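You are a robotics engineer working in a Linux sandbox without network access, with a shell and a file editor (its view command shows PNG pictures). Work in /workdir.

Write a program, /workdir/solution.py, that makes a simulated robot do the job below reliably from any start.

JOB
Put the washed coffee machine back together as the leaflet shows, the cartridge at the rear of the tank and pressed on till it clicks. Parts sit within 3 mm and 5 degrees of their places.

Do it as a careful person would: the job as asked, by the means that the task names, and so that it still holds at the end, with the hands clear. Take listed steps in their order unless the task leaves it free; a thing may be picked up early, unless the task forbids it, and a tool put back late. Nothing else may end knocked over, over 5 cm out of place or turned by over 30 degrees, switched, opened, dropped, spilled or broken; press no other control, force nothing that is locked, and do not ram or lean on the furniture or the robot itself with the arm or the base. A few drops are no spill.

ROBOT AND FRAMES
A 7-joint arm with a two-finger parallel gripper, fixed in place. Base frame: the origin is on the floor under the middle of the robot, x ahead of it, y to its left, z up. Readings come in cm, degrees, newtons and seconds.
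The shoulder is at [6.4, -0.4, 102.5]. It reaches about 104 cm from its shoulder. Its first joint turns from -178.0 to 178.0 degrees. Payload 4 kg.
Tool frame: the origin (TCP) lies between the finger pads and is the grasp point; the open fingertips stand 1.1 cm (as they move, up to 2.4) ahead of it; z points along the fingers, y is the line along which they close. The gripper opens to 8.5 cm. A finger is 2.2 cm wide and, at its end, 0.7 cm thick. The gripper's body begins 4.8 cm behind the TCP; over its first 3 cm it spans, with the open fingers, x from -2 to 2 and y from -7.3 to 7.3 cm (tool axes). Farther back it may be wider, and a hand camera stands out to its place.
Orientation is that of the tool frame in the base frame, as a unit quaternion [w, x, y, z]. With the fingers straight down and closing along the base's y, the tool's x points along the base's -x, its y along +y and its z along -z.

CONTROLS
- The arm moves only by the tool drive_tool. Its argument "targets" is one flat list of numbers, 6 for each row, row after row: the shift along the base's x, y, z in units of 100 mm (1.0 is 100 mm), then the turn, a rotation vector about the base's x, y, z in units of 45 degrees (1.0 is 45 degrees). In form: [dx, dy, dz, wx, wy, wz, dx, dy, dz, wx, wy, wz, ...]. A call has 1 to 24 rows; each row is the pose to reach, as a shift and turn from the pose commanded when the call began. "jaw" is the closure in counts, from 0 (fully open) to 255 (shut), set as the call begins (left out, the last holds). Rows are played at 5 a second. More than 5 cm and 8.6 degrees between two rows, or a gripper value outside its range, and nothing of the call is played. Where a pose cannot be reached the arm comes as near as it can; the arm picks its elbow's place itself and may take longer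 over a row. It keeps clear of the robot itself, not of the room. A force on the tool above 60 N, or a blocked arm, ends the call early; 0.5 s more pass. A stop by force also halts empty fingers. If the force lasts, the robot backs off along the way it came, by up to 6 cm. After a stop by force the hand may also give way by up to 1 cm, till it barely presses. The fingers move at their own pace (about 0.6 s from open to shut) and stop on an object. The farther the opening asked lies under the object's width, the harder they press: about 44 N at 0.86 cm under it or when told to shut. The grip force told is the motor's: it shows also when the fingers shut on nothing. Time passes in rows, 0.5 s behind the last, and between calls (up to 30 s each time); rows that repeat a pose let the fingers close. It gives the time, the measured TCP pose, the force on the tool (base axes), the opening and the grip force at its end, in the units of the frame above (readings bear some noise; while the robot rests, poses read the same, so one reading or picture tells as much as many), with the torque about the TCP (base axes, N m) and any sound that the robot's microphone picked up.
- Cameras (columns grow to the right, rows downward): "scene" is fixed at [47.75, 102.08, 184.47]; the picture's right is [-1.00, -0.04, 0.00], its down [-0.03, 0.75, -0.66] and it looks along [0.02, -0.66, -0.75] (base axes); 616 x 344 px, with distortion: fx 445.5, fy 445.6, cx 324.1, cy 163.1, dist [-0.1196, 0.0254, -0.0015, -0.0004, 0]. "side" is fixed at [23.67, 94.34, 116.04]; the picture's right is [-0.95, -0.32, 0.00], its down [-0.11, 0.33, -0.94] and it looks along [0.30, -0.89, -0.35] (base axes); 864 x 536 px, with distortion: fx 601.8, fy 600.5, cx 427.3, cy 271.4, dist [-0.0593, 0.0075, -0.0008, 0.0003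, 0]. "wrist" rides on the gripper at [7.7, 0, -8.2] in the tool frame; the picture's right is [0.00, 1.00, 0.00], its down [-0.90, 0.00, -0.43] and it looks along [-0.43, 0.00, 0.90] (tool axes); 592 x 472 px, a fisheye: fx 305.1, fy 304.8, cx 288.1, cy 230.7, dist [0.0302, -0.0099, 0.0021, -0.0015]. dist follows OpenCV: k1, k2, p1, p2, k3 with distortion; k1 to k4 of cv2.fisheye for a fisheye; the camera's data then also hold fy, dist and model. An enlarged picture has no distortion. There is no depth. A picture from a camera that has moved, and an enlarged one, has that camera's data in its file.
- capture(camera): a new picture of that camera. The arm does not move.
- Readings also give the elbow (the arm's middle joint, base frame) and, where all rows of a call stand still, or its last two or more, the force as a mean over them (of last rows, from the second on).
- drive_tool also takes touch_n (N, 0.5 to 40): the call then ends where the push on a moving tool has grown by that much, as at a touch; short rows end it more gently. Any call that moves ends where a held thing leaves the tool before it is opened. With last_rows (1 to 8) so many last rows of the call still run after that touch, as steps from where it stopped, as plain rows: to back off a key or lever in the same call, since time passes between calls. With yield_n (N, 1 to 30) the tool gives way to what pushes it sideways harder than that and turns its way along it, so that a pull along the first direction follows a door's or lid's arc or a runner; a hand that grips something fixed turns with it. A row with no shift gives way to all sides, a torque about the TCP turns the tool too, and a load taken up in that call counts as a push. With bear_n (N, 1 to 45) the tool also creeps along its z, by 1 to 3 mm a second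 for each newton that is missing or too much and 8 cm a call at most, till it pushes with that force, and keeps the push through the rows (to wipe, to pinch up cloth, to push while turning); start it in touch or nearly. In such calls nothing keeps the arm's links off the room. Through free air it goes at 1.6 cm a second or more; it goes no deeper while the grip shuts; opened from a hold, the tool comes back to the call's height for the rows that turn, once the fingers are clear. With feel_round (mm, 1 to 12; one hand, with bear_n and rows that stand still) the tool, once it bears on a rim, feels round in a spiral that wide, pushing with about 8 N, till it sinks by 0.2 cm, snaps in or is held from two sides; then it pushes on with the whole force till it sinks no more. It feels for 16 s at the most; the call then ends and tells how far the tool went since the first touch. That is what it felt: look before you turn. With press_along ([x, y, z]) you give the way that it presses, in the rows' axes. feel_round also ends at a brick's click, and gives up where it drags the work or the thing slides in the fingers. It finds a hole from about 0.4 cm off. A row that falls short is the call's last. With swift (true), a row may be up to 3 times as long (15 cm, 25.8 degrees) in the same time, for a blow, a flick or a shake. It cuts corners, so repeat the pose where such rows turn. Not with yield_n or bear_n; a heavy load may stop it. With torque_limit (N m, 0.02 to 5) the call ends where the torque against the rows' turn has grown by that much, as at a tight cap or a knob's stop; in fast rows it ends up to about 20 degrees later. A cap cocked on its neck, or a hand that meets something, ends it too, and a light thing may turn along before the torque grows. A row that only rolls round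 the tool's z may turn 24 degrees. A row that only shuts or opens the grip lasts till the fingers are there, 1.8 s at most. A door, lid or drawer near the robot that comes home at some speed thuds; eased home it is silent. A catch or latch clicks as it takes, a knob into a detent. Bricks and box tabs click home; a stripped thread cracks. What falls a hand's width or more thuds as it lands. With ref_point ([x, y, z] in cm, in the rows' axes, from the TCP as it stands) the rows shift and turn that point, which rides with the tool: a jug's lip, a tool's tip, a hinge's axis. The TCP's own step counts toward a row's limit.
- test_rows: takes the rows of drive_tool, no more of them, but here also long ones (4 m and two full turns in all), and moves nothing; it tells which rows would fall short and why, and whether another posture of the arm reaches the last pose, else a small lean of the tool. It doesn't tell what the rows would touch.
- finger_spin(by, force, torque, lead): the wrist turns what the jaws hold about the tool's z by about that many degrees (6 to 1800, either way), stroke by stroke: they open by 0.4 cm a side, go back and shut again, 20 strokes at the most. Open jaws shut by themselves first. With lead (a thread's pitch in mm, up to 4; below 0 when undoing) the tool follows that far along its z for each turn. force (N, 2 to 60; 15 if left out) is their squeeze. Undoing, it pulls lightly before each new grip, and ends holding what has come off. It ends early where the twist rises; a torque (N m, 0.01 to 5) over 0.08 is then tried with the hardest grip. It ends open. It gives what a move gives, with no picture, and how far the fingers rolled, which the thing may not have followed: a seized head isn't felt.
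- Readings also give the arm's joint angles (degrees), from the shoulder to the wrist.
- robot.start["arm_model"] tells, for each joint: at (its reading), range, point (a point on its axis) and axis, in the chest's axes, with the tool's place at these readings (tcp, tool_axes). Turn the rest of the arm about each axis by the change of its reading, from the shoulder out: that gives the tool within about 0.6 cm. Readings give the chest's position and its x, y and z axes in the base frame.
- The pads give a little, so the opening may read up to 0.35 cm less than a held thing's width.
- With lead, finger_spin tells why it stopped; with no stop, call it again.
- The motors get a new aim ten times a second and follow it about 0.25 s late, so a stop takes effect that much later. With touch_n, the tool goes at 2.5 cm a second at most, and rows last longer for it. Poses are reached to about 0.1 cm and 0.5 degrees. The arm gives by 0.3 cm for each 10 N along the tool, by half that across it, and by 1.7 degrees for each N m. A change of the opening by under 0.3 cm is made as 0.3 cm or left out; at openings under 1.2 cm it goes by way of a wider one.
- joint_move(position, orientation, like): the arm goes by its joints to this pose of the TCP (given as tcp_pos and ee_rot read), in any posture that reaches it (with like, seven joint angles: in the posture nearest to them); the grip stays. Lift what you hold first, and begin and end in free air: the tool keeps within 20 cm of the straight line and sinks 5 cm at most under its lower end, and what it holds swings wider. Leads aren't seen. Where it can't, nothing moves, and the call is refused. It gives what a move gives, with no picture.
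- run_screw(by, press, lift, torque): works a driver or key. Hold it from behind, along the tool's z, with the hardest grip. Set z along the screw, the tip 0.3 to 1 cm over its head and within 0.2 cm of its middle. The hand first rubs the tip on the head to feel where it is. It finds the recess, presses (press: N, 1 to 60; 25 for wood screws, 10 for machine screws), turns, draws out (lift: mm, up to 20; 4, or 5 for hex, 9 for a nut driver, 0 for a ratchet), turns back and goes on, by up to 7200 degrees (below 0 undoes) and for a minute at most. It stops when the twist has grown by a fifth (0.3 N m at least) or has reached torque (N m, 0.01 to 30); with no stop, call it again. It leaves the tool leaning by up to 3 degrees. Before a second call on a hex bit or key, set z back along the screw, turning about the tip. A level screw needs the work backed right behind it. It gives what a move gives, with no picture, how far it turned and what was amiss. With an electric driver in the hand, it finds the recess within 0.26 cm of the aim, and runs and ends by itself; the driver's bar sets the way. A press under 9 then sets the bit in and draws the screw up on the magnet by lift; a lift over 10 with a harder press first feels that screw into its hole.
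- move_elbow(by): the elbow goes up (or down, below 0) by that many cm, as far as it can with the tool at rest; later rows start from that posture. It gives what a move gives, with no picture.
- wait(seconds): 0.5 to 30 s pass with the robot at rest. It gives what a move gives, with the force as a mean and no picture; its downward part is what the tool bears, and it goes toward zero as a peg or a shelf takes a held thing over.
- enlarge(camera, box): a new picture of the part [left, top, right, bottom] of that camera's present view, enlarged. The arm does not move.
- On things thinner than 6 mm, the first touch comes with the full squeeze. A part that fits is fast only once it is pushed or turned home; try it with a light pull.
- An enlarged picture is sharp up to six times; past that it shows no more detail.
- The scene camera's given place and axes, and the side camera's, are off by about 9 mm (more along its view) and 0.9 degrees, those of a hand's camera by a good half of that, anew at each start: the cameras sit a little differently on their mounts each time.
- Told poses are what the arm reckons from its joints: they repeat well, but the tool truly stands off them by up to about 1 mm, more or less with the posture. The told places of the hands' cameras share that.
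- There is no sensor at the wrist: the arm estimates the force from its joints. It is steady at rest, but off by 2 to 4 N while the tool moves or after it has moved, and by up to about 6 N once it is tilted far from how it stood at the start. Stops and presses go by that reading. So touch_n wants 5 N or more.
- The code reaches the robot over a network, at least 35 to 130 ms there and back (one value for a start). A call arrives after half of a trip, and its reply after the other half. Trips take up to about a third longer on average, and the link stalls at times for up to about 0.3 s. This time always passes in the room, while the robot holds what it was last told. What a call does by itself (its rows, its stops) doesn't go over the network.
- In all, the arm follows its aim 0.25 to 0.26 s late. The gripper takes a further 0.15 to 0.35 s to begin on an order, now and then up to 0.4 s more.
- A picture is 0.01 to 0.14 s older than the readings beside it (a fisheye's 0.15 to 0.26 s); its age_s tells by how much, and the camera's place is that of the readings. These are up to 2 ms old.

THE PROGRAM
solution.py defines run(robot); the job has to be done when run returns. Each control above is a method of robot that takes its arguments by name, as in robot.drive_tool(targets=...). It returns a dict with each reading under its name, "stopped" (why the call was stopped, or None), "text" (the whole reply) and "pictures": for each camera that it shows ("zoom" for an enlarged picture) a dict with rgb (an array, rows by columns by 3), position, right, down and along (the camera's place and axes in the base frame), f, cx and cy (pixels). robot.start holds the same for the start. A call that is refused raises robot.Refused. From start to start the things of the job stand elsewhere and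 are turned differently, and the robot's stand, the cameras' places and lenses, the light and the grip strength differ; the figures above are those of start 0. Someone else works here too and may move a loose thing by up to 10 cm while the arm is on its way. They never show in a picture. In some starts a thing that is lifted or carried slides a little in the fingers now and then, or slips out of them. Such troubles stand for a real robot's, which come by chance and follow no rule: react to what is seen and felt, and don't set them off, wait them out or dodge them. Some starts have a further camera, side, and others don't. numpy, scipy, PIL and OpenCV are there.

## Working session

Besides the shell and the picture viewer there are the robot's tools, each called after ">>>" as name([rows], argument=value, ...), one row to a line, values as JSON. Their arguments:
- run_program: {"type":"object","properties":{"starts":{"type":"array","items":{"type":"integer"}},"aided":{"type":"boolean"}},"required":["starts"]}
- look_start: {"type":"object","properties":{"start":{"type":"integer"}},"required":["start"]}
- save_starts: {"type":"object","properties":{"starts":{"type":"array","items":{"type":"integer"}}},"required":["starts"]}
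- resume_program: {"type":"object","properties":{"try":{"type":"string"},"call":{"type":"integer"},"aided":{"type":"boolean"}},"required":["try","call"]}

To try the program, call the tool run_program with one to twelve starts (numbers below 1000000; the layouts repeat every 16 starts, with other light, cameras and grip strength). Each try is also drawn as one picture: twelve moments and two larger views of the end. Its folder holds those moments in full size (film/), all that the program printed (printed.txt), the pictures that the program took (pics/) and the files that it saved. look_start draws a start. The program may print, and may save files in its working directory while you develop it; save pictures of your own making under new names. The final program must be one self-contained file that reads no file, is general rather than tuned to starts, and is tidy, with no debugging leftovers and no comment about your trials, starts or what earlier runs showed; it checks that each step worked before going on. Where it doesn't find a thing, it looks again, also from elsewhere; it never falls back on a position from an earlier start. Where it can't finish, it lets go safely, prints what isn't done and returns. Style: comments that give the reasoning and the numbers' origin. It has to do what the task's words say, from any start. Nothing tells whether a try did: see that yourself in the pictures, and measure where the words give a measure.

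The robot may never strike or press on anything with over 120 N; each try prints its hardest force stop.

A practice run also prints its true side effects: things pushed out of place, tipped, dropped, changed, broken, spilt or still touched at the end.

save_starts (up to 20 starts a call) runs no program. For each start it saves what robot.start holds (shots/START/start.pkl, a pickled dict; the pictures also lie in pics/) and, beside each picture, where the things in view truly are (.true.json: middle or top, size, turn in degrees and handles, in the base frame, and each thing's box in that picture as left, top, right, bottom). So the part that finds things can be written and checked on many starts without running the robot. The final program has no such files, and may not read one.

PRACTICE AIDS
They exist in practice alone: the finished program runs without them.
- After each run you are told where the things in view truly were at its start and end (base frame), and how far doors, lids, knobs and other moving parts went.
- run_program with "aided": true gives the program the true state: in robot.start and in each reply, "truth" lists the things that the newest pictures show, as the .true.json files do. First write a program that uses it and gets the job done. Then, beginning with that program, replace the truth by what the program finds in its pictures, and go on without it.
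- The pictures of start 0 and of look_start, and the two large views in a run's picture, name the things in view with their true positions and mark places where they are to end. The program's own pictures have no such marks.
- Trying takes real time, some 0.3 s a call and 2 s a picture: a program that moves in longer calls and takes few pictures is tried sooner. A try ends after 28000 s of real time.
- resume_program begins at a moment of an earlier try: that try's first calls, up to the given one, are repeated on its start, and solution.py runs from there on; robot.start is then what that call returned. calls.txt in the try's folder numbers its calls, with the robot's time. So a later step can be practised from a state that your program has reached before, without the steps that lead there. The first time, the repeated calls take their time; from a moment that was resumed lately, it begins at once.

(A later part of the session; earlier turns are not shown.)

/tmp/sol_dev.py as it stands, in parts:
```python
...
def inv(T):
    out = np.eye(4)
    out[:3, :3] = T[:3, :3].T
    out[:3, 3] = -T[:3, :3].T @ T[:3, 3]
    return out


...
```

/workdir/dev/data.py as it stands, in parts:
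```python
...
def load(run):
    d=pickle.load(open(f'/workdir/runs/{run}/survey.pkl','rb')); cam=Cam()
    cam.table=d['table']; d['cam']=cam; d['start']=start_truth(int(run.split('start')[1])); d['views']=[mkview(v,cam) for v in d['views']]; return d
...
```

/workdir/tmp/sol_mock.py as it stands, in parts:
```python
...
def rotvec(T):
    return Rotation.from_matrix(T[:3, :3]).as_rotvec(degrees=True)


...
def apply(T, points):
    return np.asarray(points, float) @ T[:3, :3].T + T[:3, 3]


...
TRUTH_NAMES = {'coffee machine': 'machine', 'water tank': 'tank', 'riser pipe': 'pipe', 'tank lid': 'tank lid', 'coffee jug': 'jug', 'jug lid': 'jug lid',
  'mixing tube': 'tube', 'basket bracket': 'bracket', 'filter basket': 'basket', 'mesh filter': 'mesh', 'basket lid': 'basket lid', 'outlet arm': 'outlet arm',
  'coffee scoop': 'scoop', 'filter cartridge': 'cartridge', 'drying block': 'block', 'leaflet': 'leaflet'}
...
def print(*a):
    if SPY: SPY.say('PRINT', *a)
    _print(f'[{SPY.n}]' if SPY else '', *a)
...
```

```bash
cd /workdir && cat src/d_arm.py; cat dev/spy.py
```

```text
from c_vision import *


# ----------------------------------------------------------------------------------------
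# The arm.
# ----------------------------------------------------------------------------------------
class Trouble(Exception):
    """A step didn't go as it should; the message says what was seen or felt."""


class Missing(Trouble):
    """A thing can't be found, so that trying again is of no use."""


class NoGrip(Trouble):
    """The hand can't get at a part as it lies, or can't bring it where it is to go."""


# Shoulder to elbow, elbow to wrist and wrist to TCP, from the robot's arm model.
UPPER_ARM, FOREARM, HAND = 42.08, 31.43, 30.95
# The wrist is kept 0.9 cm short of the stretched arm and 2 cm short of the folded one.
FARTHEST, NEAREST = 72.6, 26.5
# A row may take 5 cm and 8.6 degrees; a call 24 rows.
ROW_CM, ROW_DEGREES, ROWS = 4.0, 7.0, 24
FINGERS_DOWN = turn(X, 180)


def line(a, b, count=20):
    """Poses along the straight way from a to b."""
    spin = rotvec(b @ inv(a))
    return np.array([shift(a[:3, 3] + u * (b - a)[:3, 3]) @ twist(np.r_[0, 0, 0, u * spin]) @ shift(-a[:3, 3]) @ a
                     for u in np.linspace(0, 1, count)])


def paced(way, pace=ROW_CM):
    """Rows along a way of closely spaced poses. It starts and ends with a half step, so that
    corners aren't cut and a held part isn't jerked."""
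    turns = Rotation.from_matrix(way[:, :3, :3])
    lengths = np.maximum(np.linalg.norm(np.diff(way[:, :3, 3], axis=0), axis=1) / pace,
                         np.degrees((turns[1:] * turns[:-1].inv()).magnitude()) / ROW_DEGREES) + 1e-6
    gone = np.r_[0, np.cumsum(lengths)]
    count = int(np.ceil(gone[-1]))
    marks = np.r_[(np.arange(count) + 0.5) / count, 1] * gone[-1]
    rows = np.tile(np.eye(4), (len(marks), 1, 1))
    rows[:, :3, :3] = Slerp(gone, turns)(marks).as_matrix()
    rows[:, :3, 3] = np.column_stack([np.interp(marks, gone, way[:, k, 3]) for k in range(3)])
    return rows


def elbow_up(wrist):
    """For wrist points, from the shoulder: the elbow, the forearm's direction and the elbow's axis."""
    span = np.linalg.norm(wrist, axis=-1, keepdims=True)
    out = wrist / span
    side = unit(np.cross(Z, out))
    ahead = (UPPER_ARM ** 2 - FOREARM ** 2 + span ** 2) / (2 * span)
    elbow = ahead * out + np.sqrt(np.maximum(UPPER_ARM ** 2 - ahead ** 2, 0)) * np.cross(out, side)
    return elbow, unit(wrist - elbow), side


class Arm:
    """Moves the robot and keeps its latest readings."""

    def __init__(self, robot):
        self.robot = robot
        model, self.chest = robot.start['arm_model'], np.array(robot.start['chest position'])
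        self.joints = list(zip(self.chest + model['point'], unit(model['axis']), model['at']))
        self.first_pose = frame(self.chest + model['tcp'], *model['tool_axes'])
        self.shoulder = self.chest + [*model['point'][0][:2], model['point'][1][2]]
        self.clicks = 0
        self.note(robot.start)

    def note(self, reply):
        w, x, y, z = reply['ee_rot']
        self.pose = frame(reply['tcp_pos'], *Rotation.from_quat([x, y, z, w]).as_matrix().T)
        self.opening = float(np.clip(reply['gripper_width'], 0, FULL_OPENING))
        self.force = np.array(reply.get('mean force', reply['contact_force']), float)
        self.angles, self.stopped = np.array(reply['joint angles']), reply['stopped']
        self.clicks += any(word in str(reply.get('heard')) for word in ('snap', 'click'))

    # ------------------------------------------------------------------ reach
    def wrist(self, poses):
        return poses[..., :3, 3] - HAND * poses[..., :3, 2] - self.shoulder

    def posture(self, poses, like=0.0):
        """Tool poses as the arm has them with its elbow up: the wrist's bearing, radius and height
        from the shoulder, and its roll, bend and spin (the last three joints). The arm's limits
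        are plain bounds on these, so it can follow any straight line between two postures. Of
        the wrist's two ways to bend, it is the one whose roll is nearer to `like`."""
        x, z, wrist = poses[..., :3, 0], poses[..., :3, 2], self.wrist(poses)
        _, fore, side = elbow_up(wrist)
        hinge = unit(np.cross(fore, z))
        usual = side * np.cos(np.radians(like)) + np.cross(side, fore) * np.sin(np.radians(like))
        hinge = hinge * np.where(np.sum(hinge * usual, -1, keepdims=True) < 0, -1, 1)

        def angle(a, b, c):
            return np.degrees(np.arctan2(np.sum(a * b, -1), np.sum(a * c, -1)))

        return np.stack([angle(wrist, Y, X), np.linalg.norm(wrist[..., :2], axis=-1), wrist[..., 2],
                         angle(hinge, np.cross(side, fore), side), angle(z, np.cross(hinge, fore), fore),
                         angle(x, hinge, np.cross(z, hinge))], -1)

    def pose_of(self, posture):
        bearing, radius, height, roll, bend, spin = posture
        wrist = radius * radial(bearing) + height * Z
        _, fore, side = elbow_up(wrist)
        hinge = apply(turn(fore, -roll), side)
        z = apply(turn(hinge, bend), fore)
        x = apply(turn(z, -spin), np.cross(z, hinge))
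        return frame(self.shoulder + wrist + HAND * z, x, np.cross(z, x), z)

    def angles_for(self, pose, like=0.0):
        """The joint angles of a pose's posture."""
        bearing, _, _, roll, bend, spin = self.posture(pose, like)
        elbow, fore, _ = elbow_up(self.wrist(pose))
        return np.array([bearing, heading((elbow[2], elbow @ radial(bearing))), 0, angle_between(elbow, fore), roll, bend, spin])

    def forward(self, angles):
        """The tool's poses for rows of joint angles."""
        poses = np.eye(4)
        for (point, axis, at), column in zip(self.joints, angles.T):
            poses = poses @ shift(point) @ np.array([turn(axis, angle - at) for angle in column]) @ shift(-point)
        return poses @ self.first_pose

    def strain(self, poses):
        """What each tool pose costs the arm: 0 if it is easy, infinite if it is out of reach. The
        limits leave room, as the arm moves its elbow and that changes the wrist's angles."""
        _, radius, height, roll, bend, spin = np.moveaxis(self.posture(poses), -1, 0)
        span = np.hypot(radius, height)
        out = np.linalg.norm(poses[..., :2, 3] - self.shoulder[:2], axis=-1)
        cost = 0
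        for value, easy, limit in ((span, 67, FARTHEST), (span, 34, NEAREST), (bend, 100, 114), (bend, -25, -90),
                                   (np.abs(bend), 28, 14), (np.abs(roll), 50, 115), (np.abs(spin), 100, 155),
                                   (out, 28, 20), (radius, 28, 20)):
            share = np.maximum((value - easy) / (limit - easy), 0)
            cost = cost + np.where(share > 1, np.inf, 1.5 * share ** 2)
        return cost

    def rise(self, pose, by, plumb=False):
        """A way up from a pose. It draws in as far as the wrist needs to reach or, if `plumb`, leans the
        hand over the TCP for that. It leans out where the wrist would bend too far. Where the wrist would
        come straight, at which the arm swings its elbow round, it is kept as it is; the hand then swings
        up by half as much again."""
        if by <= 0:
            return pose[None]
        first = self.posture(pose)
        for stiff in (False, True):
            way = []
            for height in np.linspace(0, by / 1.5 if stiff else by, 8)[1:]:
                up = shift(0, 0, height) @ pose
                _, radius, level = self.posture(up)[:3]
                limits = np.sqrt(np.maximum(np.array([NEAREST + 1, FARTHEST - 0.2]) ** 2 - level ** 2, 20 ** 2))
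                inward = self.wrist(up) * [1, 1, 0] * (np.clip(radius, *limits) / radius - 1)
                lean = plumb * np.degrees(np.cross(inward, up[:3, 2]) / HAND)
                up = shift(self.shoulder + self.wrist(up) + inward) @ twist(np.r_[0, 0, 0, lean]) @ shift(
                    -up[:3, 3]) @ up @ shift(0, 0, HAND)
                way.append(np.minimum(self.posture(up, first[3]), [999, 999, 999, 999, 114, 999]))
            way = np.array(way)
            if stiff:
                way[:, 3:] = first[3:]
            if (np.min(way[:, 4] * np.sign(first[4])) > min(abs(first[4]), 24) - 1
                    and np.abs(way[:, 3] - first[3]).max() < 45 and np.abs(way[:, 5]).max() < 160):
                break
        return np.array([pose] + [self.pose_of(posture) for posture in way])

    # ------------------------------------------------------------------ moves
    def drive(self, **arguments):
        try:
            self.note(self.robot.drive_tool(**arguments))
        except self.robot.Refused as refusal:
            raise Trouble(f'a move was refused: {refusal}')

    def play(self, poses, **options):
        """Drives through the poses; tells whether it got to the last. Each call's rows count from
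        the measured pose, which takes out what the arm sags under a load."""
        poses = list(poses)
        while poses:
            rows = np.array([np.r_[pose[:3, 3] - self.pose[:3, 3], rotvec(pose @ inv(self.pose))]
                             for pose in poses[:ROWS]])
            # Far round, rotation vectors lie farther apart than the turns they stand for.
            too_far = np.linalg.norm(np.diff(rows[:, 3:], axis=0), axis=1) > 8.3
            count = 1 + np.argmax(too_far) if too_far.any() else len(rows)
            targets = (rows[:count] / np.repeat([10, 45], 3)).ravel().tolist()
            self.drive(targets=targets, **options)
            miss = inv(poses[count - 1]) @ self.pose
            if self.stopped or np.linalg.norm(miss[:3, 3]) > 0.8 or np.linalg.norm(rotvec(miss)) > 1.3:
                return False
            poses = poses[count:]
        return True

    def glide(self, pose, pace=2.0, **options):
        """Goes straight to a pose nearby and comes to rest there."""
        return self.play([*paced(line(self.pose, pose, 2), pace), pose], **options)

    def open_to(self, opening):
        """Sets the fingers and stands still till they are there (1.4 s, with their delay)."""
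        jaw = int(round(255 * np.clip(1 - opening / FULL_OPENING, 0, 1)))
        self.drive(targets=[0.0] * 6 * 5, jaw=jaw)

    def bear(self, force, **options):
        """Presses straight down with that force for 1.6 s."""
        self.drive(targets=[0.0] * 6 * 8, bear_n=force, press_along=[0, 0, -1], **options)

    def swing(self, angles, pose):
        """Goes by the joints, through rows of angles, to the pose that they end at. This is what
        keeps the elbow up. It is split up till joints that turn evenly keep within about a
        centimetre of that way, and so near each chord that the robot needs no detour."""
        way = self.forward(angles)
        ends = way[[0, -1], :3, 3]
        aside = np.linalg.norm(way[:, :3, 3] - np.linspace(*ends, len(way)), axis=1).max()
        even = self.forward(np.linspace(*angles[[0, -1]], len(way)))
        bent = np.linalg.norm((even - way)[:, :3] * [8, 8, 8, 1], axis=(1, 2)).max() > 1.2
        if len(way) > 4 and (bent or aside > 14 or way[:, 2, 3].min() < ends[:, 2].min() - 3):
            half = len(way) // 2
            return self.swing(angles[:half + 1], way[half]) and self.swing(angles[half:], pose)
        try:
            self.note(self.robot.joint_move(position=pose[:3, 3].tolist(), like=angles[-1].tolist(),
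                                            orientation=np.roll(Rotation.from_matrix(pose[:3, :3]).as_quat(), 1).tolist()))
        except self.robot.Refused:
            return self.play(paced(np.array([self.pose, *way[1:-1], pose])))
        return not self.stopped
import pickle, time as _time, traceback
np.set_printoptions(suppress=True, precision=2, linewidth=200)
class Spy:
    def __init__(s, r):
        s.r = r; s.start = r.start; s.Refused = r.Refused; s.n = 0; s.t = r.start.get('time_s', 0)
        s.things = {t['name']: t for t in r.start.get('truth', []) or []}; s.fresh = set(); s.log = open('log.txt', 'w'); s.depth = 0
    def say(s, *a):
        _print(f'[{s.n:4d} {s.t:6.1f}]', ' ' * s.depth + ' '.join(str(x) for x in a), file=s.log, flush=True)
    def __getattr__(s, k):
        f = getattr(s.r, k)
        def g(**kw):
            try: rep = f(**kw)
            except Exception as e:
                s.n += 1; s.say('REFUSED', k, e); raise
            s.n += 1; s.t = rep.get('time_s', s.t)
            if rep.get('truth') and k in ('enlarge', 'capture'):
                s.fresh = {t['name'] for t in rep['truth']}
                for t in rep['truth']: s.things[t['name']] = t
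            if k not in ('enlarge', 'capture'):
                o = {a: b for a, b in kw.items() if a not in ('targets', 'position', 'orientation', 'like')}
                snd = [(a, b) for a, b in rep.items() if 'sound' in a or 'hear' in a]
                s.say('.', k[:5], len(kw.get('targets', [])) // 6, o or '', np.array(rep['tcp_pos']), 'F', np.array(rep.get('mean force', rep['contact_force'])), 'w', rep['gripper_width'],
                      'q', np.round(rep['joint angles']).astype(int), rep['stopped'] or '', snd or '')
                if rep.get('heard') and rep['heard'] != 'snap': print('HEARD', s.n, rep['heard'], JOB.held)
            return rep
        return g
SPY = None; JOB = None; SHOTS = []
def errors(names):
    out = []
    tp = truth_poses([t for n, t in SPY.things.items() if n in SPY.fresh])
    for n in names:
        pose = JOB.in_hand()[0][1] if n == JOB.held else JOB.scene.poses.get(n)
        if pose is None or n not in tp or n in ('leaflet', 'block'): continue
        m = PARTS[n].model; t = [t for t in SPY.things.values() if TRUTH_NAMES.get(t['name']) == n][0]
        d = apply(pose, m.middle + (n == 'machine') * np.array([0, 0.2, -0.125])) - t['centre']; k = PARTS[n].turns
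        yaw = (heading(pose[:3, 0]) - t['yaw'] + 180 / k) % (360 / k) - 180 / k if k else 0
        out.append(f"{n}: d{d} yaw {yaw:.1f} tilt {angle_between(pose[:3, 2], Z):.1f}/{t.get('tilt', 0)}")
    return '; '.join(out)
def state():
    return dict(poses={k: v.copy() for k, v in JOB.scene.poses.items()}, bases=dict(JOB.scene.bases), table=JOB.scene.table.copy(), mount=JOB.camera.mount.copy(), held=JOB.held, grip=JOB.grip,
                width=JOB.width, lost=dict(JOB.lost), n=SPY.n, t=SPY.t, tool=JOB.arm.pose, angles=JOB.arm.angles, opening=JOB.arm.opening,
                extra={k: copy.deepcopy(v) for k, v in vars(JOB).items() if k not in ('arm', 'scene', 'camera', 'held', 'grip', 'width', 'lost')}, things=dict(SPY.things), fresh=set(SPY.fresh))
def traced(cls, name, after=None, keep=False):
    f = getattr(cls, name)
    def g(self, *a, **kw):
        SPY.say('>', name, *[x for x in a if isinstance(x, str)]); SPY.depth += 1; t = _time.process_time()
        if keep: SHOTS.append(dict(kind='state', what=name, args=[x for x in a if isinstance(x, str)], **state()))
        try: r = f(self, *a, **kw)
        except Exception as e:
            SPY.depth -= 1; SPY.say('<!', name, repr(e)); raise
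        SPY.depth -= 1
        if after: SPY.say('<', name, after(self, r, *a), f'({_time.process_time() - t:.1f}s)')
        return r
    setattr(cls, name, g)
def describe(pl):
    out = []
    for st, g in pl.path:
        w = st.cost[:, g].argmin(); T = st.tool(w, g)
        out.append(f"{st.base or 't'}[{angle_between(T[:3,2],-Z):.0f}{'r%d'%st.ways[w][1] if st.ways[w][1] else ''}{'f%.1f'%st.ways[w][2] if st.ways[w][2] else ''} c{st.cost[w,g]:.1f}]")
    gs = [g for _, g in pl.path[::2]]
    return ' '.join(out) + ' grips ' + ' '.join(f'{apply(pl.grips[g],(0,0,fingertip(pl.widths[g])))}a{heading(pl.grips[g][:3,1]):.0f}w{pl.widths[g]:.1f}/c{pl.costs[g]:.1f}' for g in gs)
_fit = fit
def fit(views, guesses, others, *a, **kw):
    before = [g.pose.copy() for g in guesses]
    _fit(views, guesses, others, *a, **kw)
    names = {id(p.model): n for n, p in PARTS.items()}
    for g, b in zip(guesses, before):
        m = g.bodies[0][0]
        SPY.say('fit', names.get(id(m)), f'sup {g.support:.2f} n {g.count} moved', apply(g.pose, m.middle) - apply(b, m.middle), rotvec(g.pose @ inv(b)))
_view = Camera.view
def view(self, *a):
    v = _view(self, *a)
    if SHOTS and 'after' not in SHOTS[-1]: pass
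    SHOTS.append(dict(state(), kind='view', jpg=cv2.imencode('.png', v.rgb)[1], told=v.told, f=v.f, centre=v.centre))
    SPY.say('view', SPY.n); return v
Camera.view = view
_init = Job.__init__
def init(self, robot):
    global JOB
    JOB = self; _init(self, robot)
Job.__init__ = init
traced(Planner, 'next_step', lambda s, r, *a: describe(s))
traced(Job, 'survey', lambda s, r: 'mount ' + str(s.camera.mount[:3, 3]) + str(rotvec(s.camera.mount)) + f' h {s.scene.height:.2f} lost {list(s.lost)}')
for _n in ('take', 'put'): traced(Job, _n, lambda s, r, n, *a: errors([n, 'machine']), True)
for _n in ('refit', 'line_up', 'measure', 'sits', 'tell_ends', 'find', 'find_in_holder', 'settle'): traced(Job, _n, lambda s, r, n, *a: f'{r} ' + errors(dict.fromkeys([n, PARTS[n].carrier] if s.held == n else [n])))
traced(Job, 'refit_held', lambda s, r, *a: f'{r} ' + errors([s.held]))
for _n in ('lower', 'press'): traced(Job, _n, lambda s, r, *a: r)
for _n in ('travel', 'calibrate', 'let_go', 'review', 'straighten'): traced(Job, _n)
def verdict():
    """true end places against the seats (needs aided)"""
    if not SPY.things: return ''
    for cam in ('wrist', 'scene'): SPY.capture(camera=cam)
    T = {TRUTH_NAMES.get(k): t for k, t in SPY.things.items()}
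    m = T['machine']; M = shift(m['centre']) @ turn(Z, m['yaw']) @ shift(-PARTS['machine'].model.middle - [0, 0.2, -0.125]); out = []
    for n in ORDER:
        p = PARTS[n]; t = T.get(n)
        if t is None: out.append(n + ' ?'); continue
        d = apply(inv(M), t['centre']) - apply(p.seat, p.model.middle); k = p.turns
        yaw = (t['yaw'] - m['yaw'] + 180 / k) % (360 / k) - 180 / k if k else 0
        if np.linalg.norm(d) > 0.22 or abs(yaw) > 2.5 or t.get('tilt', 0) > 2: out.append(f"{n} {d} yaw {yaw:.0f} tilt {t.get('tilt')}")
    return 'OFF: ' + '; '.join(out)
_print = print
def print(*a):
    if SPY: SPY.say('PRINT', *a)
    _print(f'[{SPY.n}]' if SPY else '', *a)
_run = run
def run(robot):
    global SPY
    SPY = Spy(robot)
    try:
        if 'RESUME' in globals():
            first = pickle.loads(RESUME); SPY.start = first['start']; st = first['state']; SPY.n = st['n']; SPY.things = st['things']
            def survey(self):
                self.arm.note(SPY.drive_tool(targets=[0.0] * 6)); self.scene.poses, self.scene.bases = st['poses'], st['bases']; self.scene.table[:] = st['table']; self.camera.mount = st['mount']
                self.held, self.grip, self.width, self.lost = st['held'], st['grip'], st['width'], st['lost']; vars(self).update(st['extra'])
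            Job.survey = survey
        _run(SPY)
    except Exception:
        SPY.say(traceback.format_exc()); print(traceback.format_exc()[-400:])
    finally:
        if JOB is not None and hasattr(JOB, 'lost'): SHOTS.append(dict(kind='state', what='end', args=[], **state()))
        pickle.dump(dict(shots=SHOTS, start={k: v for k, v in SPY.start.items()}), open('shots.pkl', 'wb'))
        try: print(verdict())
        except Exception as e: print('verdict', repr(e))
        print('calls', SPY.n, 'time', SPY.t, 'cpu', round(_time.process_time()))
```

```bash
cd /workdir && ls runs | grep 023; for s in 1030 1037; do echo == $s; grep -n "OFF\|Trying\|sit well\|Not done\|together" runs/023_start$s/printed.txt | cut -c1-400; tail -1 runs/023_start$s/log.txt | cut -c1-100; done
```

```text
023_start1009
023_start1012
023_start1013
023_start1015
023_start1022
023_start1023
023_start1027
023_start1030
023_start1034
023_start1037
== 1030
1:[206] Trying again: the jug has slipped out of the fingers.
2:[257] Trying again: the jug lid has slipped out of the fingers.
3:[368] The bracket doesn't sit well and is set right.
4:[580] The coffee machine is together again.
5:[582] OFF: outlet arm [-0.15  0.07  0.2 ] yaw 0 tilt 2
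[ 582 1133.6] PRINT calls 582 time 1133.6 cpu 122
== 1037
1:[516] The outlet arm doesn't sit well and is set right.
2:[550] Not done: outlet arm.
3:[552] OFF: tube [-0.2   0.18 -0.  ] yaw 0 tilt 0; outlet arm [-0.15 -0.03  0.2 ] yaw 0 tilt 2
[ 552 1017.9] PRINT calls 552 time 1017.9 cpu 122
```

```bash
cd /workdir && W=230 ./lg 023_start1030 550 582 'fit |view|> travel' | tail -75
```

```text
[ 550 1082.4] . drive 5 {'touch_n': 12.0} [51.54 10.56 83.21] F [1.4 0.5 0.8] w 3.17 q [ 13 36 0 100 0 44 33] 
[ 552 1085.6] . drive 12 {'touch_n': 7.0} [51.58 10.45 79.68] F [0.6 1.5 1.2] w 3.17 q [ 13 40 0 101 0 40 33] 
[ 554 1088.3] . drive 10 {'touch_n': 7.0} [51.49 10.49 77.22] F [1.3 1.1 0.7] w 3.17 q [ 13 42 0 102 0 36 33] 
[ 555 1090.3] . drive 5 {'jaw': 225} [51.5 10.5 77.24] F [1.24 0.68 1.35] w 2.21 q [ 13 42 0 102 0 36 33] 
[ 556 1091.7] . drive 4 [51.52 10.51 78.43] F [ 1.1 0.8 -1.2] w 2.21 q [ 13 41 0 102 0 37 33] 
[ 557 1091.7] > refit_held
[ 557 1091.7] < refit_held 0.7940483714477669 outlet arm: d[0.02 0.04 0.05] yaw -0.2 tilt 0.1/0 (0.0s)
[ 557 1091.7] < take outlet arm: d[0.02 0.04 0.05] yaw -0.2 tilt 0.1/0; machine: d[ 0.01 -0.05 0.07] yaw 0.3 tilt 0.0/0 (1.9s)
[ 557 1091.7] > put outlet arm
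[ 557 1091.7] > next_step
[ 557 1091.7] < next_step machine[0 c0.2] grips [6.76 0.02 0.75]a90w2.2/c0.0 (0.0s)
[ 558 1094.6] . drive 8 [ 51.55 10.5 102.85] F [ 1.1 0.3 -0.6] w 2.21 q [12 23 -1 81 0 76 33] 
[ 559 1101.9] . joint 0 [ 67.22 8.53 101.65] F [0.5 0.9 0.3] w 2.21 q [ 8 46 1 42 -1 92 -95] 
[ 562 1103.5] . drive 1 {'touch_n': 12.0} [ 67.21 8.56 101.68] F [0.7 0.7 0.7] w 2.21 q [ 9 46 2 42 -1 92 -96] 
[ 562 1103.5] > line_up outlet arm
[ 563 1103.5] > refit_held
[ 563 1103.5] < refit_held 0.8109165583306822 outlet arm: d[0.07 0.02 0.11] yaw -0.1 tilt 0.1/0 (0.0s)
[ 563 1103.5] > settle pipe
[ 563 1103.5] < settle 0 pipe: d[-0.02 -0.07 0.07] yaw 0.0 tilt 0.2/0 (0.0s)
[ 563 1103.5] > settle basket lid
[ 563 1103.5] < settle 0 basket lid: d[ 0.08 -0.06 0.1 ] yaw 0.0 tilt 1.4/1 (0.1s)
[ 563 1103.5] < line_up None outlet arm: d[0.07 0.02 0.11] yaw -0.1 tilt 0.1/0; pipe: d[-0.02 -0.07 0.07] yaw 0.0 tilt 0.2/0 (0.6s)
[ 564 1105.3] . drive 3 [ 67.26 8.45 101.63] F [1. 0.8 0. ] w 2.21 q [ 9 46 2 42 -1 92 -96] 
[ 564 1105.3] > lower outlet arm
[ 565 1107.7] . drive 9 {'touch_n': 7.0} [67.24 8.5 99.64] F [2.2 0.3 0.3] w 2.21 q [ 8 46 2 45 -1 88 -96] 
[ 566 1110.1] . drive 9 {'touch_n': 7.0} [67.22 8.57 99.48] F [1.8 0.9 1.3] w 2.21 q [ 8 46 1 46 -1 87 -96] TOUCH@9
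[ 566 1110.1] < lower 0 (0.0s)
[ 566 1110.1] > let_go
[ 567 1112.1] . drive 5 {'jaw': 168} [67.22 8.57 99.49] F [1.89 1.03 0.4 ] w 2.84 q [ 8 46 2 46 -1 87 -96] 
[ 568 1113.8] . drive 6 [ 67.22 8.56 102.42] F [ 1.4 0.6 -0.3] w 2.84 q [ 8 46 2 41 -1 93 -96] 
[ 568 1113.8] < put outlet arm: d[ 0.08 -0.04 -2.43] yaw -0.3 tilt 0.0/0; machine: d[ 0.05 -0.09 0.07] yaw 0.1 tilt 0.0/0 (1.6s)
[ 568 1113.8] > sits outlet arm
[ 569 1113.8] > measure outlet arm
[ 569 1113.8] > settle outlet arm
[ 569 1113.8] < settle 0.8779040500952396 outlet arm: d[0.09 0.02 0.08] yaw -0.1 tilt 1.8/2 (0.0s)
[ 569 1113.8] < measure (np.float64(0.8779040500952396), np.True_) outlet arm: d[0.09 0.02 0.08] yaw -0.1 tilt 1.8/2 (0.1s)
[ 569 1113.8] < sits True outlet arm: d[0.09 0.02 0.08] yaw -0.1 tilt 1.8/2 (0.1s)
[ 570 1119.8] . joint 0 [ 61.6 9.3 111.58] F [ 1.3 -0.1 0.5] w 2.84 q [ 8 26 -2 60 1 81 0] 
[ 571 1122.1] . drive 5 {'jaw': 0} [ 61.59 9.32 111.67] F [0.9 0.5 0.07] w 8.48 q [ 8 26 -2 60 1 82 0] 
[ 572 1122.9] . drive 1 {'touch_n': 12.0} [ 61.65 9.32 111.54] F [1.3 1.6 0.3] w 8.48 q [ 8 27 -2 60 1 82 1] 
[ 574 1126.0] . joint 0 [ 55.43 0.62 107.13] F [ 3.3 1.8 -1.4] w 8.48 q [-16 11 3 101 -41 55 -14] 
[ 575 1126.7] . drive 1 {'touch_n': 12.0} [ 55.55 0.67 107.16] F [ 2.1 2. -1.1] w 8.48 q [-16 11 3 101 -41 55 -14] 
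[ 577 1130.0] . joint 0 [ 49.25 5.14 101.58] F [ 1.7 0.7 -1.3] w 8.48 q [ 7 8 0 107 1 48 0] 
[ 578 1132.8] . joint 0 [ 51.42 12.99 106.5 ] F [ 0.6 1.2 -1.9] w 8.48 q [ 29 4 -4 112 43 42 14] 
[ 579 1133.6] . drive 1 {'touch_n': 12.0} [ 51.41 12.86 106.49] F [ 0.8 0.4 -0.8] w 8.48 q [ 29 4 -4 112 42 41 14] 
[ 580 1133.6] > measure tank lid
[ 580 1133.6] > settle tank lid
[ 580 1133.6] < settle 0.7859178517731286 tank lid: d[0.02 0.1 0.14] yaw -0.3 tilt 0.0/0 (0.1s)
[ 580 1133.6] < measure (np.float64(0.7859178517731286), np.True_) tank lid: d[0.02 0.1 0.14] yaw -0.3 tilt 0.0/0 (0.2s)
[ 580 1133.6] > measure jug
[ 580 1133.6] > settle jug
[ 580 1133.6] < settle 0.7655642981785772 jug: d[-0.09 -0.08 0.1 ] yaw 0.8 tilt 0.0/0 (0.1s)
[ 580 1133.6] < measure (np.float64(0.7655642981785772), np.True_) jug: d[-0.09 -0.08 0.1 ] yaw 0.8 tilt 0.0/0 (0.2s)
[ 580 1133.6] > measure bracket
[ 580 1133.6] > settle bracket
[ 580 1133.6] < settle 0.7396967048957169 bracket: d[-0.01 0.03 0.07] yaw 0.3 tilt 1.0/2 (0.1s)
[ 580 1133.6] < measure (np.float64(0.7396967048957169), np.True_) bracket: d[-0.01 0.03 0.07] yaw 0.3 tilt 1.0/2 (0.3s)
[ 580 1133.6] > measure basket lid
[ 580 1133.6] > settle basket lid
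[ 580 1133.6] < settle 0.7287861119436779 basket lid: d[-0.05 0.07 0.1 ] yaw 0.0 tilt 1.5/2 (0.1s)
[ 580 1133.6] < measure (np.float64(0.7287861119436779), np.True_) basket lid: d[-0.05 0.07 0.1 ] yaw 0.0 tilt 1.5/2 (0.2s)
[ 580 1133.6] > measure outlet arm
[ 580 1133.6] > settle outlet arm
[ 580 1133.6] < settle 0.8197791002592819 outlet arm: d[0.04 0.05 0.07] yaw -0.2 tilt 1.6/2 (0.1s)
[ 580 1133.6] < measure (np.float64(0.8197791002592819), np.True_) outlet arm: d[0.04 0.05 0.07] yaw -0.2 tilt 1.6/2 (0.2s)
[ 580 1133.6] PRINT The coffee machine is together again.
[ 582 1133.6] PRINT OFF: outlet arm [-0.15 0.07 0.2 ] yaw 0 tilt 2
[ 582 1133.6] PRINT calls 582 time 1133.6 cpu 122
```

```bash
cd /workdir && W=230 ./lg 023_start1037 495 552 'fit |view|> travel|> settle|> refit|joint' | tail -85
```

```text
[ 499 942.0] < refit_held 0.8669491806373384 outlet arm: d[ 0.01 -0.19 0.12] yaw -0.4 tilt 1.0/2 (0.0s)
[ 499 942.0] < settle 0 pipe: d[-0. -0.04 0.06] yaw 0.0 tilt 0.1/0 (0.0s)
[ 499 942.0] < settle 0 basket lid: d[ 0.01 -0.04 0.09] yaw 0.0 tilt 1.3/1 (0.1s)
[ 499 942.0] < line_up None outlet arm: d[ 0.01 -0.19 0.12] yaw -0.4 tilt 1.0/2; pipe: d[-0. -0.04 0.06] yaw 0.0 tilt 0.1/0 (0.7s)
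[ 500 943.9] . drive 3 [ 67.27 2.36 101.95] F [ 0.1 0.8 -0.9] w 2.21 q [ 3 45 0 44 2 91 86] 
[ 500 943.9] > lower outlet arm
[ 501 946.4] . drive 10 {'touch_n': 7.0} [67.32 2.43 99.92] F [ 0.1 0.6 -0.9] w 2.21 q [ 3 46 0 46 2 88 86] 
[ 502 949.0] . drive 9 {'touch_n': 7.0} [67.31 2.41 99.71] F [0.1 1.6 0.4] w 2.21 q [ 3 45 0 48 2 87 86] TOUCH@9
[ 502 949.0] < lower 0 (0.0s)
[ 502 949.0] > let_go
[ 503 950.7] . drive 5 {'jaw': 168} [67.31 2.41 99.71] F [ 0.02 0.93 -0.7 ] w 2.89 q [ 3 45 0 48 2 87 86] 
[ 504 952.5] . drive 6 [ 67.29 2.54 102.64] F [ 1.3 1.8 -2.5] w 2.89 q [ 3 45 0 43 2 92 86] 
[ 504 952.5] < put outlet arm: d[-0. -0.09 -2.34] yaw -0.8 tilt 0.0/2; machine: d[-0.02 -0.01 0.06] yaw 0.5 tilt 0.0/0 (3.1s)
[ 504 952.5] > sits outlet arm
[ 505 952.5] > measure outlet arm
[ 505 952.5] < settle 0.8517269280436002 outlet arm: d[-0.01 -0.14 0.07] yaw 0.3 tilt 1.7/2 (0.0s)
[ 505 952.5] < measure (np.float64(0.8517269280436002), np.False_) outlet arm: d[-0.01 -0.14 0.07] yaw 0.3 tilt 1.7/2 (0.1s)
[ 507 959.5] . drive 5 {'jaw': 0} [ 61.33 1.2 114.86] F [ 0.15 0.3 -2.16] w 8.53 q [ 1 26 2 56 -3 87 11] 
[ 508 960.3] . drive 1 {'touch_n': 12.0} [ 61.33 1.19 114.87] F [-0.3 0.3 -1.7] w 8.53 q [ 1 26 2 56 -3 87 10] 
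[ 511 963.8] . drive 1 {'touch_n': 12.0} [ 57.92 -2.74 112.36] F [ 1.1 1. -0.6] w 8.53 q [-22 14 1 88 -38 65 -19] 
[ 515 969.7] . drive 1 {'touch_n': 12.0} [ 59.43 6.49 113.42] F [-1.2 -0.2 -1.1] w 8.53 q [24 19 0 76 32 73 43] 
[ 516 969.7] > measure outlet arm
[ 516 969.7] < settle 0.7950427509073401 outlet arm: d[-0. -0.01 0.09] yaw 0.5 tilt 2.0/2 (0.1s)
[ 516 969.7] < measure (np.float64(0.7950427509073401), np.False_) outlet arm: d[-0. -0.01 0.09] yaw 0.5 tilt 2.0/2 (0.3s)
[ 516 969.7] < sits False outlet arm: d[-0. -0.01 0.09] yaw 0.5 tilt 2.0/2 (2.7s)
[ 516 969.7] PRINT The outlet arm doesn't sit well and is set right.
[ 516 969.7] > take outlet arm
[ 516 969.7] > next_step
[ 516 969.7] < next_step machine[8 c0.1] machine[10 c0.1] grips [6.4 0. 0.03]a90w2.2/c0.0 (0.0s)
[ 518 977.6] . drive 5 {'jaw': 171} [ 67.27 1.85 101.55] F [ 0.28 1.48 -0.64] w 2.86 q [-3 45 -1 45 -7 90 91] 
[ 521 979.1] . drive 1 {'touch_n': 12.0} [ 67.26 1.85 101.56] F [ 0.5 1. -1.2] w 2.86 q [-3 45 -1 45 -7 90 92] 
[ 523 980.8] . drive 5 {'touch_n': 7.0} [ 67.4 1.68 101.16] F [0.7 0.6 0.2] w 2.86 q [-3 46 -2 45 -8 90 92] 
[ 525 983.5] . drive 10 {'touch_n': 7.0} [67.25 2.11 98.67] F [ 0.1 0.5 -0.9] w 2.86 q [-4 45 -2 50 -8 85 92] 
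[ 526 985.5] . drive 5 {'jaw': 225} [67.25 2.11 98.68] F [ 0.07 0.52 -0.72] w 2.18 q [-4 45 -2 50 -8 85 92] 
[ 527 987.3] . drive 5 {'touch_n': 20} [ 67.24 2.09 101.12] F [ 0.2 1. -2. ] w 2.18 q [-4 45 -2 46 -8 89 92] 
[ 528 987.3] < refit_held 0.8267598968277613 outlet arm: d[-0.07 -0.16 0.1 ] yaw 0.3 tilt 1.1/2 (0.0s)
[ 528 987.3] < take outlet arm: d[-0.07 -0.16 0.1 ] yaw 0.3 tilt 1.1/2; machine: d[ 0. -0.02 0.06] yaw 0.5 tilt 0.0/0 (1.0s)
[ 528 987.3] > put outlet arm
[ 528 987.3] > next_step
[ 528 987.3] < next_step machine[10 c0.1] grips [6.39 0.02 0.03]a90w2.2/c0.0 (0.0s)
[ 532 989.8] . drive 1 {'touch_n': 12.0} [ 67.36 2.1 100.88] F [-0.4 2.1 -1.9] w 2.18 q [ -3 45 0 46 -10 89 93] 
[ 532 989.8] > line_up outlet arm
[ 533 989.8] < refit_held 0.8247464987027241 outlet arm: d[ 0.03 -0.22 0.16] yaw 0.3 tilt 0.1/1 (0.0s)
[ 533 989.8] < settle 0 pipe: d[-0. -0.04 0.06] yaw 0.0 tilt 0.1/0 (0.0s)
[ 533 989.8] < settle 0 basket lid: d[ 0.02 -0.05 0.09] yaw 0.0 tilt 1.3/1 (0.1s)
[ 533 989.8] < line_up None outlet arm: d[ 0.03 -0.22 0.16] yaw 0.3 tilt 0.1/1; pipe: d[-0. -0.04 0.06] yaw 0.0 tilt 0.1/0 (0.6s)
[ 534 991.7] . drive 3 [ 67.33 2.22 100.84] F [-0.6 1.7 -2.3] w 2.18 q [ -3 45 0 46 -10 89 93] 
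[ 534 991.7] > lower outlet arm
[ 535 994.0] . drive 9 {'touch_n': 7.0} [67.33 2.06 98.9 ] F [ 0.5 1.2 -1.9] w 2.18 q [ -4 46 0 49 -10 86 94] 
[ 536 996.3] . drive 9 {'touch_n': 7.0} [67.35 2.05 98.74] F [ 1.1 -0.3 0.5] w 2.18 q [ -3 46 0 49 -10 86 93] TOUCH@8
[ 536 996.3] < lower 0 (0.0s)
[ 536 996.3] > let_go
[ 537 998.4] . drive 5 {'jaw': 168} [67.33 2.17 98.65] F [ 1.14 0.43 -0.13] w 2.92 q [ -3 46 0 49 -10 86 93] 
[ 538 1000.2] . drive 6 [ 67.29 1.6 101.59] F [ 1.1 1. -0.5] w 2.92 q [ -4 46 0 44 -10 91 93] 
[ 538 1000.2] < put outlet arm: d[ 0. -0.2 -2.34] yaw 0.3 tilt 0.0/1; machine: d[-0.01 -0.01 0.06] yaw 0.6 tilt 0.0/0 (1.3s)
[ 538 1000.2] > sits outlet arm
[ 539 1000.2] > measure outlet arm
[ 539 1000.2] < settle 0.8379010197994494 outlet arm: d[-0.02 -0.12 0.06] yaw 0.1 tilt 1.7/2 (0.0s)
[ 539 1000.2] < measure (np.float64(0.8379010197994494), np.True_) outlet arm: d[-0.02 -0.12 0.06] yaw 0.1 tilt 1.7/2 (0.1s)
[ 539 1000.2] < sits True outlet arm: d[-0.02 -0.12 0.06] yaw 0.1 tilt 1.7/2 (0.1s)
[ 541 1007.3] . drive 5 {'jaw': 0} [ 61.3 -0.49 111.55] F [-0.09 1.03 -0.54] w 8.53 q [-2 25 0 62 -2 81 12] 
[ 542 1008.0] . drive 1 {'touch_n': 12.0} [ 61.3 -0.49 111.55] F [ 0. 1.1 -0.5] w 8.53 q [-2 25 0 62 -2 81 12] 
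[ 545 1011.6] . drive 1 {'touch_n': 12.0} [ 55.37 -8.93 107.27] F [-0.1 1.3 -0.5] w 8.53 q [-31 17 1 94 -41 64 -5] 
[ 549 1017.9] . drive 1 {'touch_n': 12.0} [ 56.83 9.25 108.42] F [-1.1 -0.9 -0.4] w 8.53 q [28 19 -1 86 35 68 33] 
[ 550 1017.9] > measure tank
[ 550 1017.9] < settle 0.7816429229842073 tank: d[ 0.03 -0.04 0.06] yaw -1.5 tilt 0.0/0 (0.1s)
[ 550 1017.9] < measure (np.float64(0.7816429229842073), np.True_) tank: d[ 0.03 -0.04 0.06] yaw -1.5 tilt 0.0/0 (0.2s)
[ 550 1017.9] > measure tank lid
[ 550 1017.9] < settle 0.7845495023044672 tank lid: d[-0.01 -0.04 0.13] yaw -0.4 tilt 0.0/0 (0.1s)
[ 550 1017.9] < measure (np.float64(0.7845495023044672), np.True_) tank lid: d[-0.01 -0.04 0.13] yaw -0.4 tilt 0.0/0 (0.3s)
[ 550 1017.9] > measure jug
[ 550 1017.9] < settle 0.7500341682710516 jug: d[-0.03 0.04 0.09] yaw 0.1 tilt 0.0/0 (0.1s)
[ 550 1017.9] < measure (np.float64(0.7500341682710516), np.True_) jug: d[-0.03 0.04 0.09] yaw 0.1 tilt 0.0/0 (0.2s)
[ 550 1017.9] > measure bracket
[ 550 1017.9] < settle 0.7612881715620865 bracket: d[-0.06 -0.05 0.09] yaw -0.1 tilt 0.7/1 (0.1s)
[ 550 1017.9] < measure (np.float64(0.7612881715620865), np.True_) bracket: d[-0.06 -0.05 0.09] yaw -0.1 tilt 0.7/1 (0.3s)
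[ 550 1017.9] > measure basket lid
[ 550 1017.9] < settle 0.7954897188862589 basket lid: d[ 0.02 -0.04 0.09] yaw 0.0 tilt 1.7/1 (0.1s)
[ 550 1017.9] < measure (np.float64(0.7954897188862589), np.True_) basket lid: d[ 0.02 -0.04 0.09] yaw 0.0 tilt 1.7/1 (0.2s)
[ 550 1017.9] > measure outlet arm
[ 550 1017.9] < settle 0.8081405917159942 outlet arm: d[-0.03 -0.06 0.11] yaw 0.2 tilt 2.1/2 (0.1s)
[ 550 1017.9] < measure (np.float64(0.8081405917159942), np.False_) outlet arm: d[-0.03 -0.06 0.11] yaw 0.2 tilt 2.1/2 (0.2s)
[ 550 1017.9] PRINT Not done: outlet arm.
[ 552 1017.9] PRINT OFF: tube [-0.2 0.18 -0. ] yaw 0 tilt 0; outlet arm [-0.15 -0.03 0.2 ] yaw 0 tilt 2
[ 552 1017.9] PRINT calls 552 time 1017.9 cpu 122
```

```bash
cd /workdir && cat > dev/t_arm.py <<'E'
from show import *
for r in sorted(glob.glob('/workdir/runs/01[5-9]*')+glob.glob('/workdir/runs/02*')):
    if not os.path.exists(r+'/shots.pkl'): continue
    try: d=pickle.load(open(r+'/shots.pkl','rb'))
    except Exception as e: continue
    s=d['shots'][-1]
    if s['bases'].get('outlet arm')!='machine': continue
    M=inv(s['poses']['machine']); a=M@s['poses']['outlet arm']; l=M@s['poses']['basket lid']; p=M@s['poses']['pipe']
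    T={TRUTH_NAMES.get(k):t for k,t in s['things'].items()}
    t=T.get('outlet arm')
    print(r[-13:], 'socket',a[:3,3].round(2),'nozzle',apply(a,(13.5,0,0)).round(2),'rv',rotvec(a).round(1),'lidtop',apply(l,3.7*Z).round(2),'pipetop',apply(p,11.7*Z).round(2), t and (t['centre'][2],t.get('tilt')), T['basket lid']['centre'][2] if 'basket lid' in T else '')
E
cd dev && python3 t_arm.py; cat ../tmp/mocks.txt | tail -20
```

```text
ns/015_start0 socket [-10.61   0.16  22.27] nozzle [ 2.65  0.01 19.72] rv [ 1.8 10.9 -0.8] lidtop [ 5.41 -0.09 22.31] pipetop [-8.5  -0.01 23.05] (96.2, 12) 94.5
ns/015_start3 socket [-7.68 -0.04 22.07] nozzle [ 4.62  0.18 22.07] rv [-0.6  0.   1.7] lidtop [ 5.14  0.16 22.32] pipetop [-8.48 -0.15 23.05] (96.4, 1) 94.5
ns/015_start5 socket [-8.61 -0.2  21.9 ] nozzle [ 5.2   0.01 21.76] rv [0.3 0.6 0.9] lidtop [ 4.88  0.09 22.38] pipetop [-8.56 -0.16 23.05] (97.0, 1) 94.5
ns/016_start0 socket [-8.42 -0.07 21.9 ] nozzle [ 5.08 -0.07 21.53] rv [-0.5  1.6  0. ] lidtop [ 5.18 -0.06 22.38] pipetop [-8.45 -0.12 23.05] (97.0, 1) 94.5
ns/016_start1 socket [-8.64  0.04 21.9 ] nozzle [ 4.86  0.04 21.89] rv [0. 0. 0.] lidtop [ 4.92 -0.06 22.53] pipetop [-8.44 -0.13 23.05] (97.0, 1) 94.5
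s/016_start13 socket [-8.58 -0.03 21.9 ] nozzle [ 4.91  0.04 21.65] rv [0.2 1.1 0.3] lidtop [ 4.92 -0.01 22.38] pipetop [-8.55 -0.03 23.05] (97.0, 1) 94.5
ns/016_start2 socket [-8.43  0.03 21.9 ] nozzle [ 5.07  0.12 21.62] rv [-0.4  1.2  0.4] lidtop [ 5.02  0.06 22.38] pipetop [-8.43 -0.11 23.05] (97.0, 1) 94.5
ns/016_start3 socket [-8.51  0.04 21.9 ] nozzle [ 4.98 -0.13 21.87] rv [ 1.   0.1 -0.7] lidtop [ 4.91 -0.03 22.38] pipetop [-8.53  0.1  23.05] (97.0, 1) 94.5
ns/016_start4 socket [-8.55 -0.11 22.09] nozzle [ 4.94 -0.2  21.89] rv [ 2.3  0.9 -0.4] lidtop [ 5.04 -0.28 22.63] pipetop [-8.5  -0.09 23.05] (97.0, 1) 94.5
ns/016_start9 socket [-8.55  0.07 21.9 ] nozzle [ 4.95  0.2  21.7 ] rv [-0.3  0.9  0.6] lidtop [ 4.97  0.11 22.38] pipetop [-8.5  -0.06 23.05] (97.0, 1) 94.5
s/017_start10 socket [-8.56 -0.01 21.9 ] nozzle [ 4.94  0.05 21.61] rv [-0.4  1.2  0.3] lidtop [ 4.98 -0.05 22.38] pipetop [-8.49 -0.02 23.05] (97.0, 1) 94.5
s/017_start12 socket [-8.31  0.15 21.9 ] nozzle [ 5.19  0.09 21.65] rv [-0.4  1.1 -0.3] lidtop [ 5.16 -0.04 22.38] pipetop [-8.49  0.01 23.05] (97.0, 1) 94.5
ns/017_start5 socket [-8.49  0.07 21.9 ] nozzle [ 5.    0.02 21.73] rv [ 0.   0.7 -0.2] lidtop [ 5.08  0.02 22.38] pipetop [-8.55  0.02 23.05] (97.0, 1) 94.5
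ns/017_start6 socket [-8.58 -0.06 21.9 ] nozzle [ 4.92 -0.13 21.6 ] rv [ 0.1  1.3 -0.3] lidtop [ 4.99 -0.02 22.38] pipetop [-8.48  0.   23.05] (97.0, 1) 94.5
ns/017_start8 socket [-8.46  0.18 21.9 ] nozzle [ 5.03  0.02 21.69] rv [ 0.1  0.9 -0.7] lidtop [ 5.04 -0.07 22.38] pipetop [-8.49  0.09 23.05] (97.0, 1) 94.5
021_start1010 socket [-8.43 -0.08 21.9 ] nozzle [ 5.07 -0.1  21.67] rv [ 0.3  1.  -0.1] lidtop [ 5.02 -0.05 22.38] pipetop [-8.46 -0.02 23.05] (97.0, 1) 94.5
022_start1016 socket [-8.5   0.07 21.9 ] nozzle [ 5.    0.07 22.32] rv [-0.3 -1.8  0. ] lidtop [ 5.34  0.07 22.38] pipetop [-8.5   0.07 23.05] (97.3, 2) 94.5
023_start1009 socket [-8.56  0.02 21.9 ] nozzle [ 4.94  0.02 21.62] rv [-0.2  1.2  0. ] lidtop [ 4.94  0.02 22.38] pipetop [-8.5   0.01 23.05] (97.0, 1) 94.5
023_start1012 socket [-8.5   0.08 21.9 ] nozzle [ 5.    0.01 21.71] rv [-0.2  0.8 -0.3] lidtop [ 5.04  0.01 22.38] pipetop [-8.5   0.12 23.05] (97.0, 1) 94.5
023_start1015 socket [-8.42  0.09 21.9 ] nozzle [ 5.08  0.07 21.7 ] rv [ 0.   0.8 -0.1] lidtop [ 5.04  0.   22.38] pipetop [-8.55  0.05 23.05] (97.0, 1) 94.5
023_start1022 socket [-8.62  0.07 21.9 ] nozzle [ 4.88 -0.06 21.68] rv [-0.4  1.  -0.6] lidtop [ 4.92 -0.04 22.38] pipetop [-8.67 -0.02 23.05] (97.0, 1) 94.5
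023_start1027 socket [-8.56 -0.02 21.9 ] nozzle [ 4.93 -0.05 21.75] rv [-0.3  0.7 -0.1] lidtop [ 4.96 -0.02 22.38] pipetop [-8.54 -0.05 23.05] (97.0, 1) 94.5
023_start1030 socket [-8.55  0.07 21.9 ] nozzle [ 4.94 -0.03 22.29] rv [ 0.1 -1.6 -0.4] lidtop [ 5.24  0.03 22.38] pipetop [-8.6   0.09 23.05] (97.3, 2) 94.5
023_start1034 socket [-8.45  0.04 21.9 ] nozzle [ 5.04  0.12 21.64] rv [0.1 1.1 0.3] lidtop [ 4.99  0.1  22.38] pipetop [-8.51  0.14 23.05] (97.0, 1) 94.5
023_start1037 socket [-8.58  0.02 21.9 ] nozzle [ 4.91 -0.07 22.39] rv [ 0.4 -2.1 -0.4] lidtop [ 5.25 -0.03 22.38] pipetop [-8.46  0.04 23.05] (97.3, 2) 94.5
100:       1 100 calls 312 pics 144 sim 698 real 59
101:       1 101 calls 331 pics 151 sim 730 real 80
102:       1 102 calls 337 pics 155 sim 757 real 78
103:       1 103 calls 329 pics 150 sim 726 real 74
104:       1 104 calls 328 pics 156 sim 717 real 65
105:       1 105 calls 329 pics 151 sim 723 real 65
```

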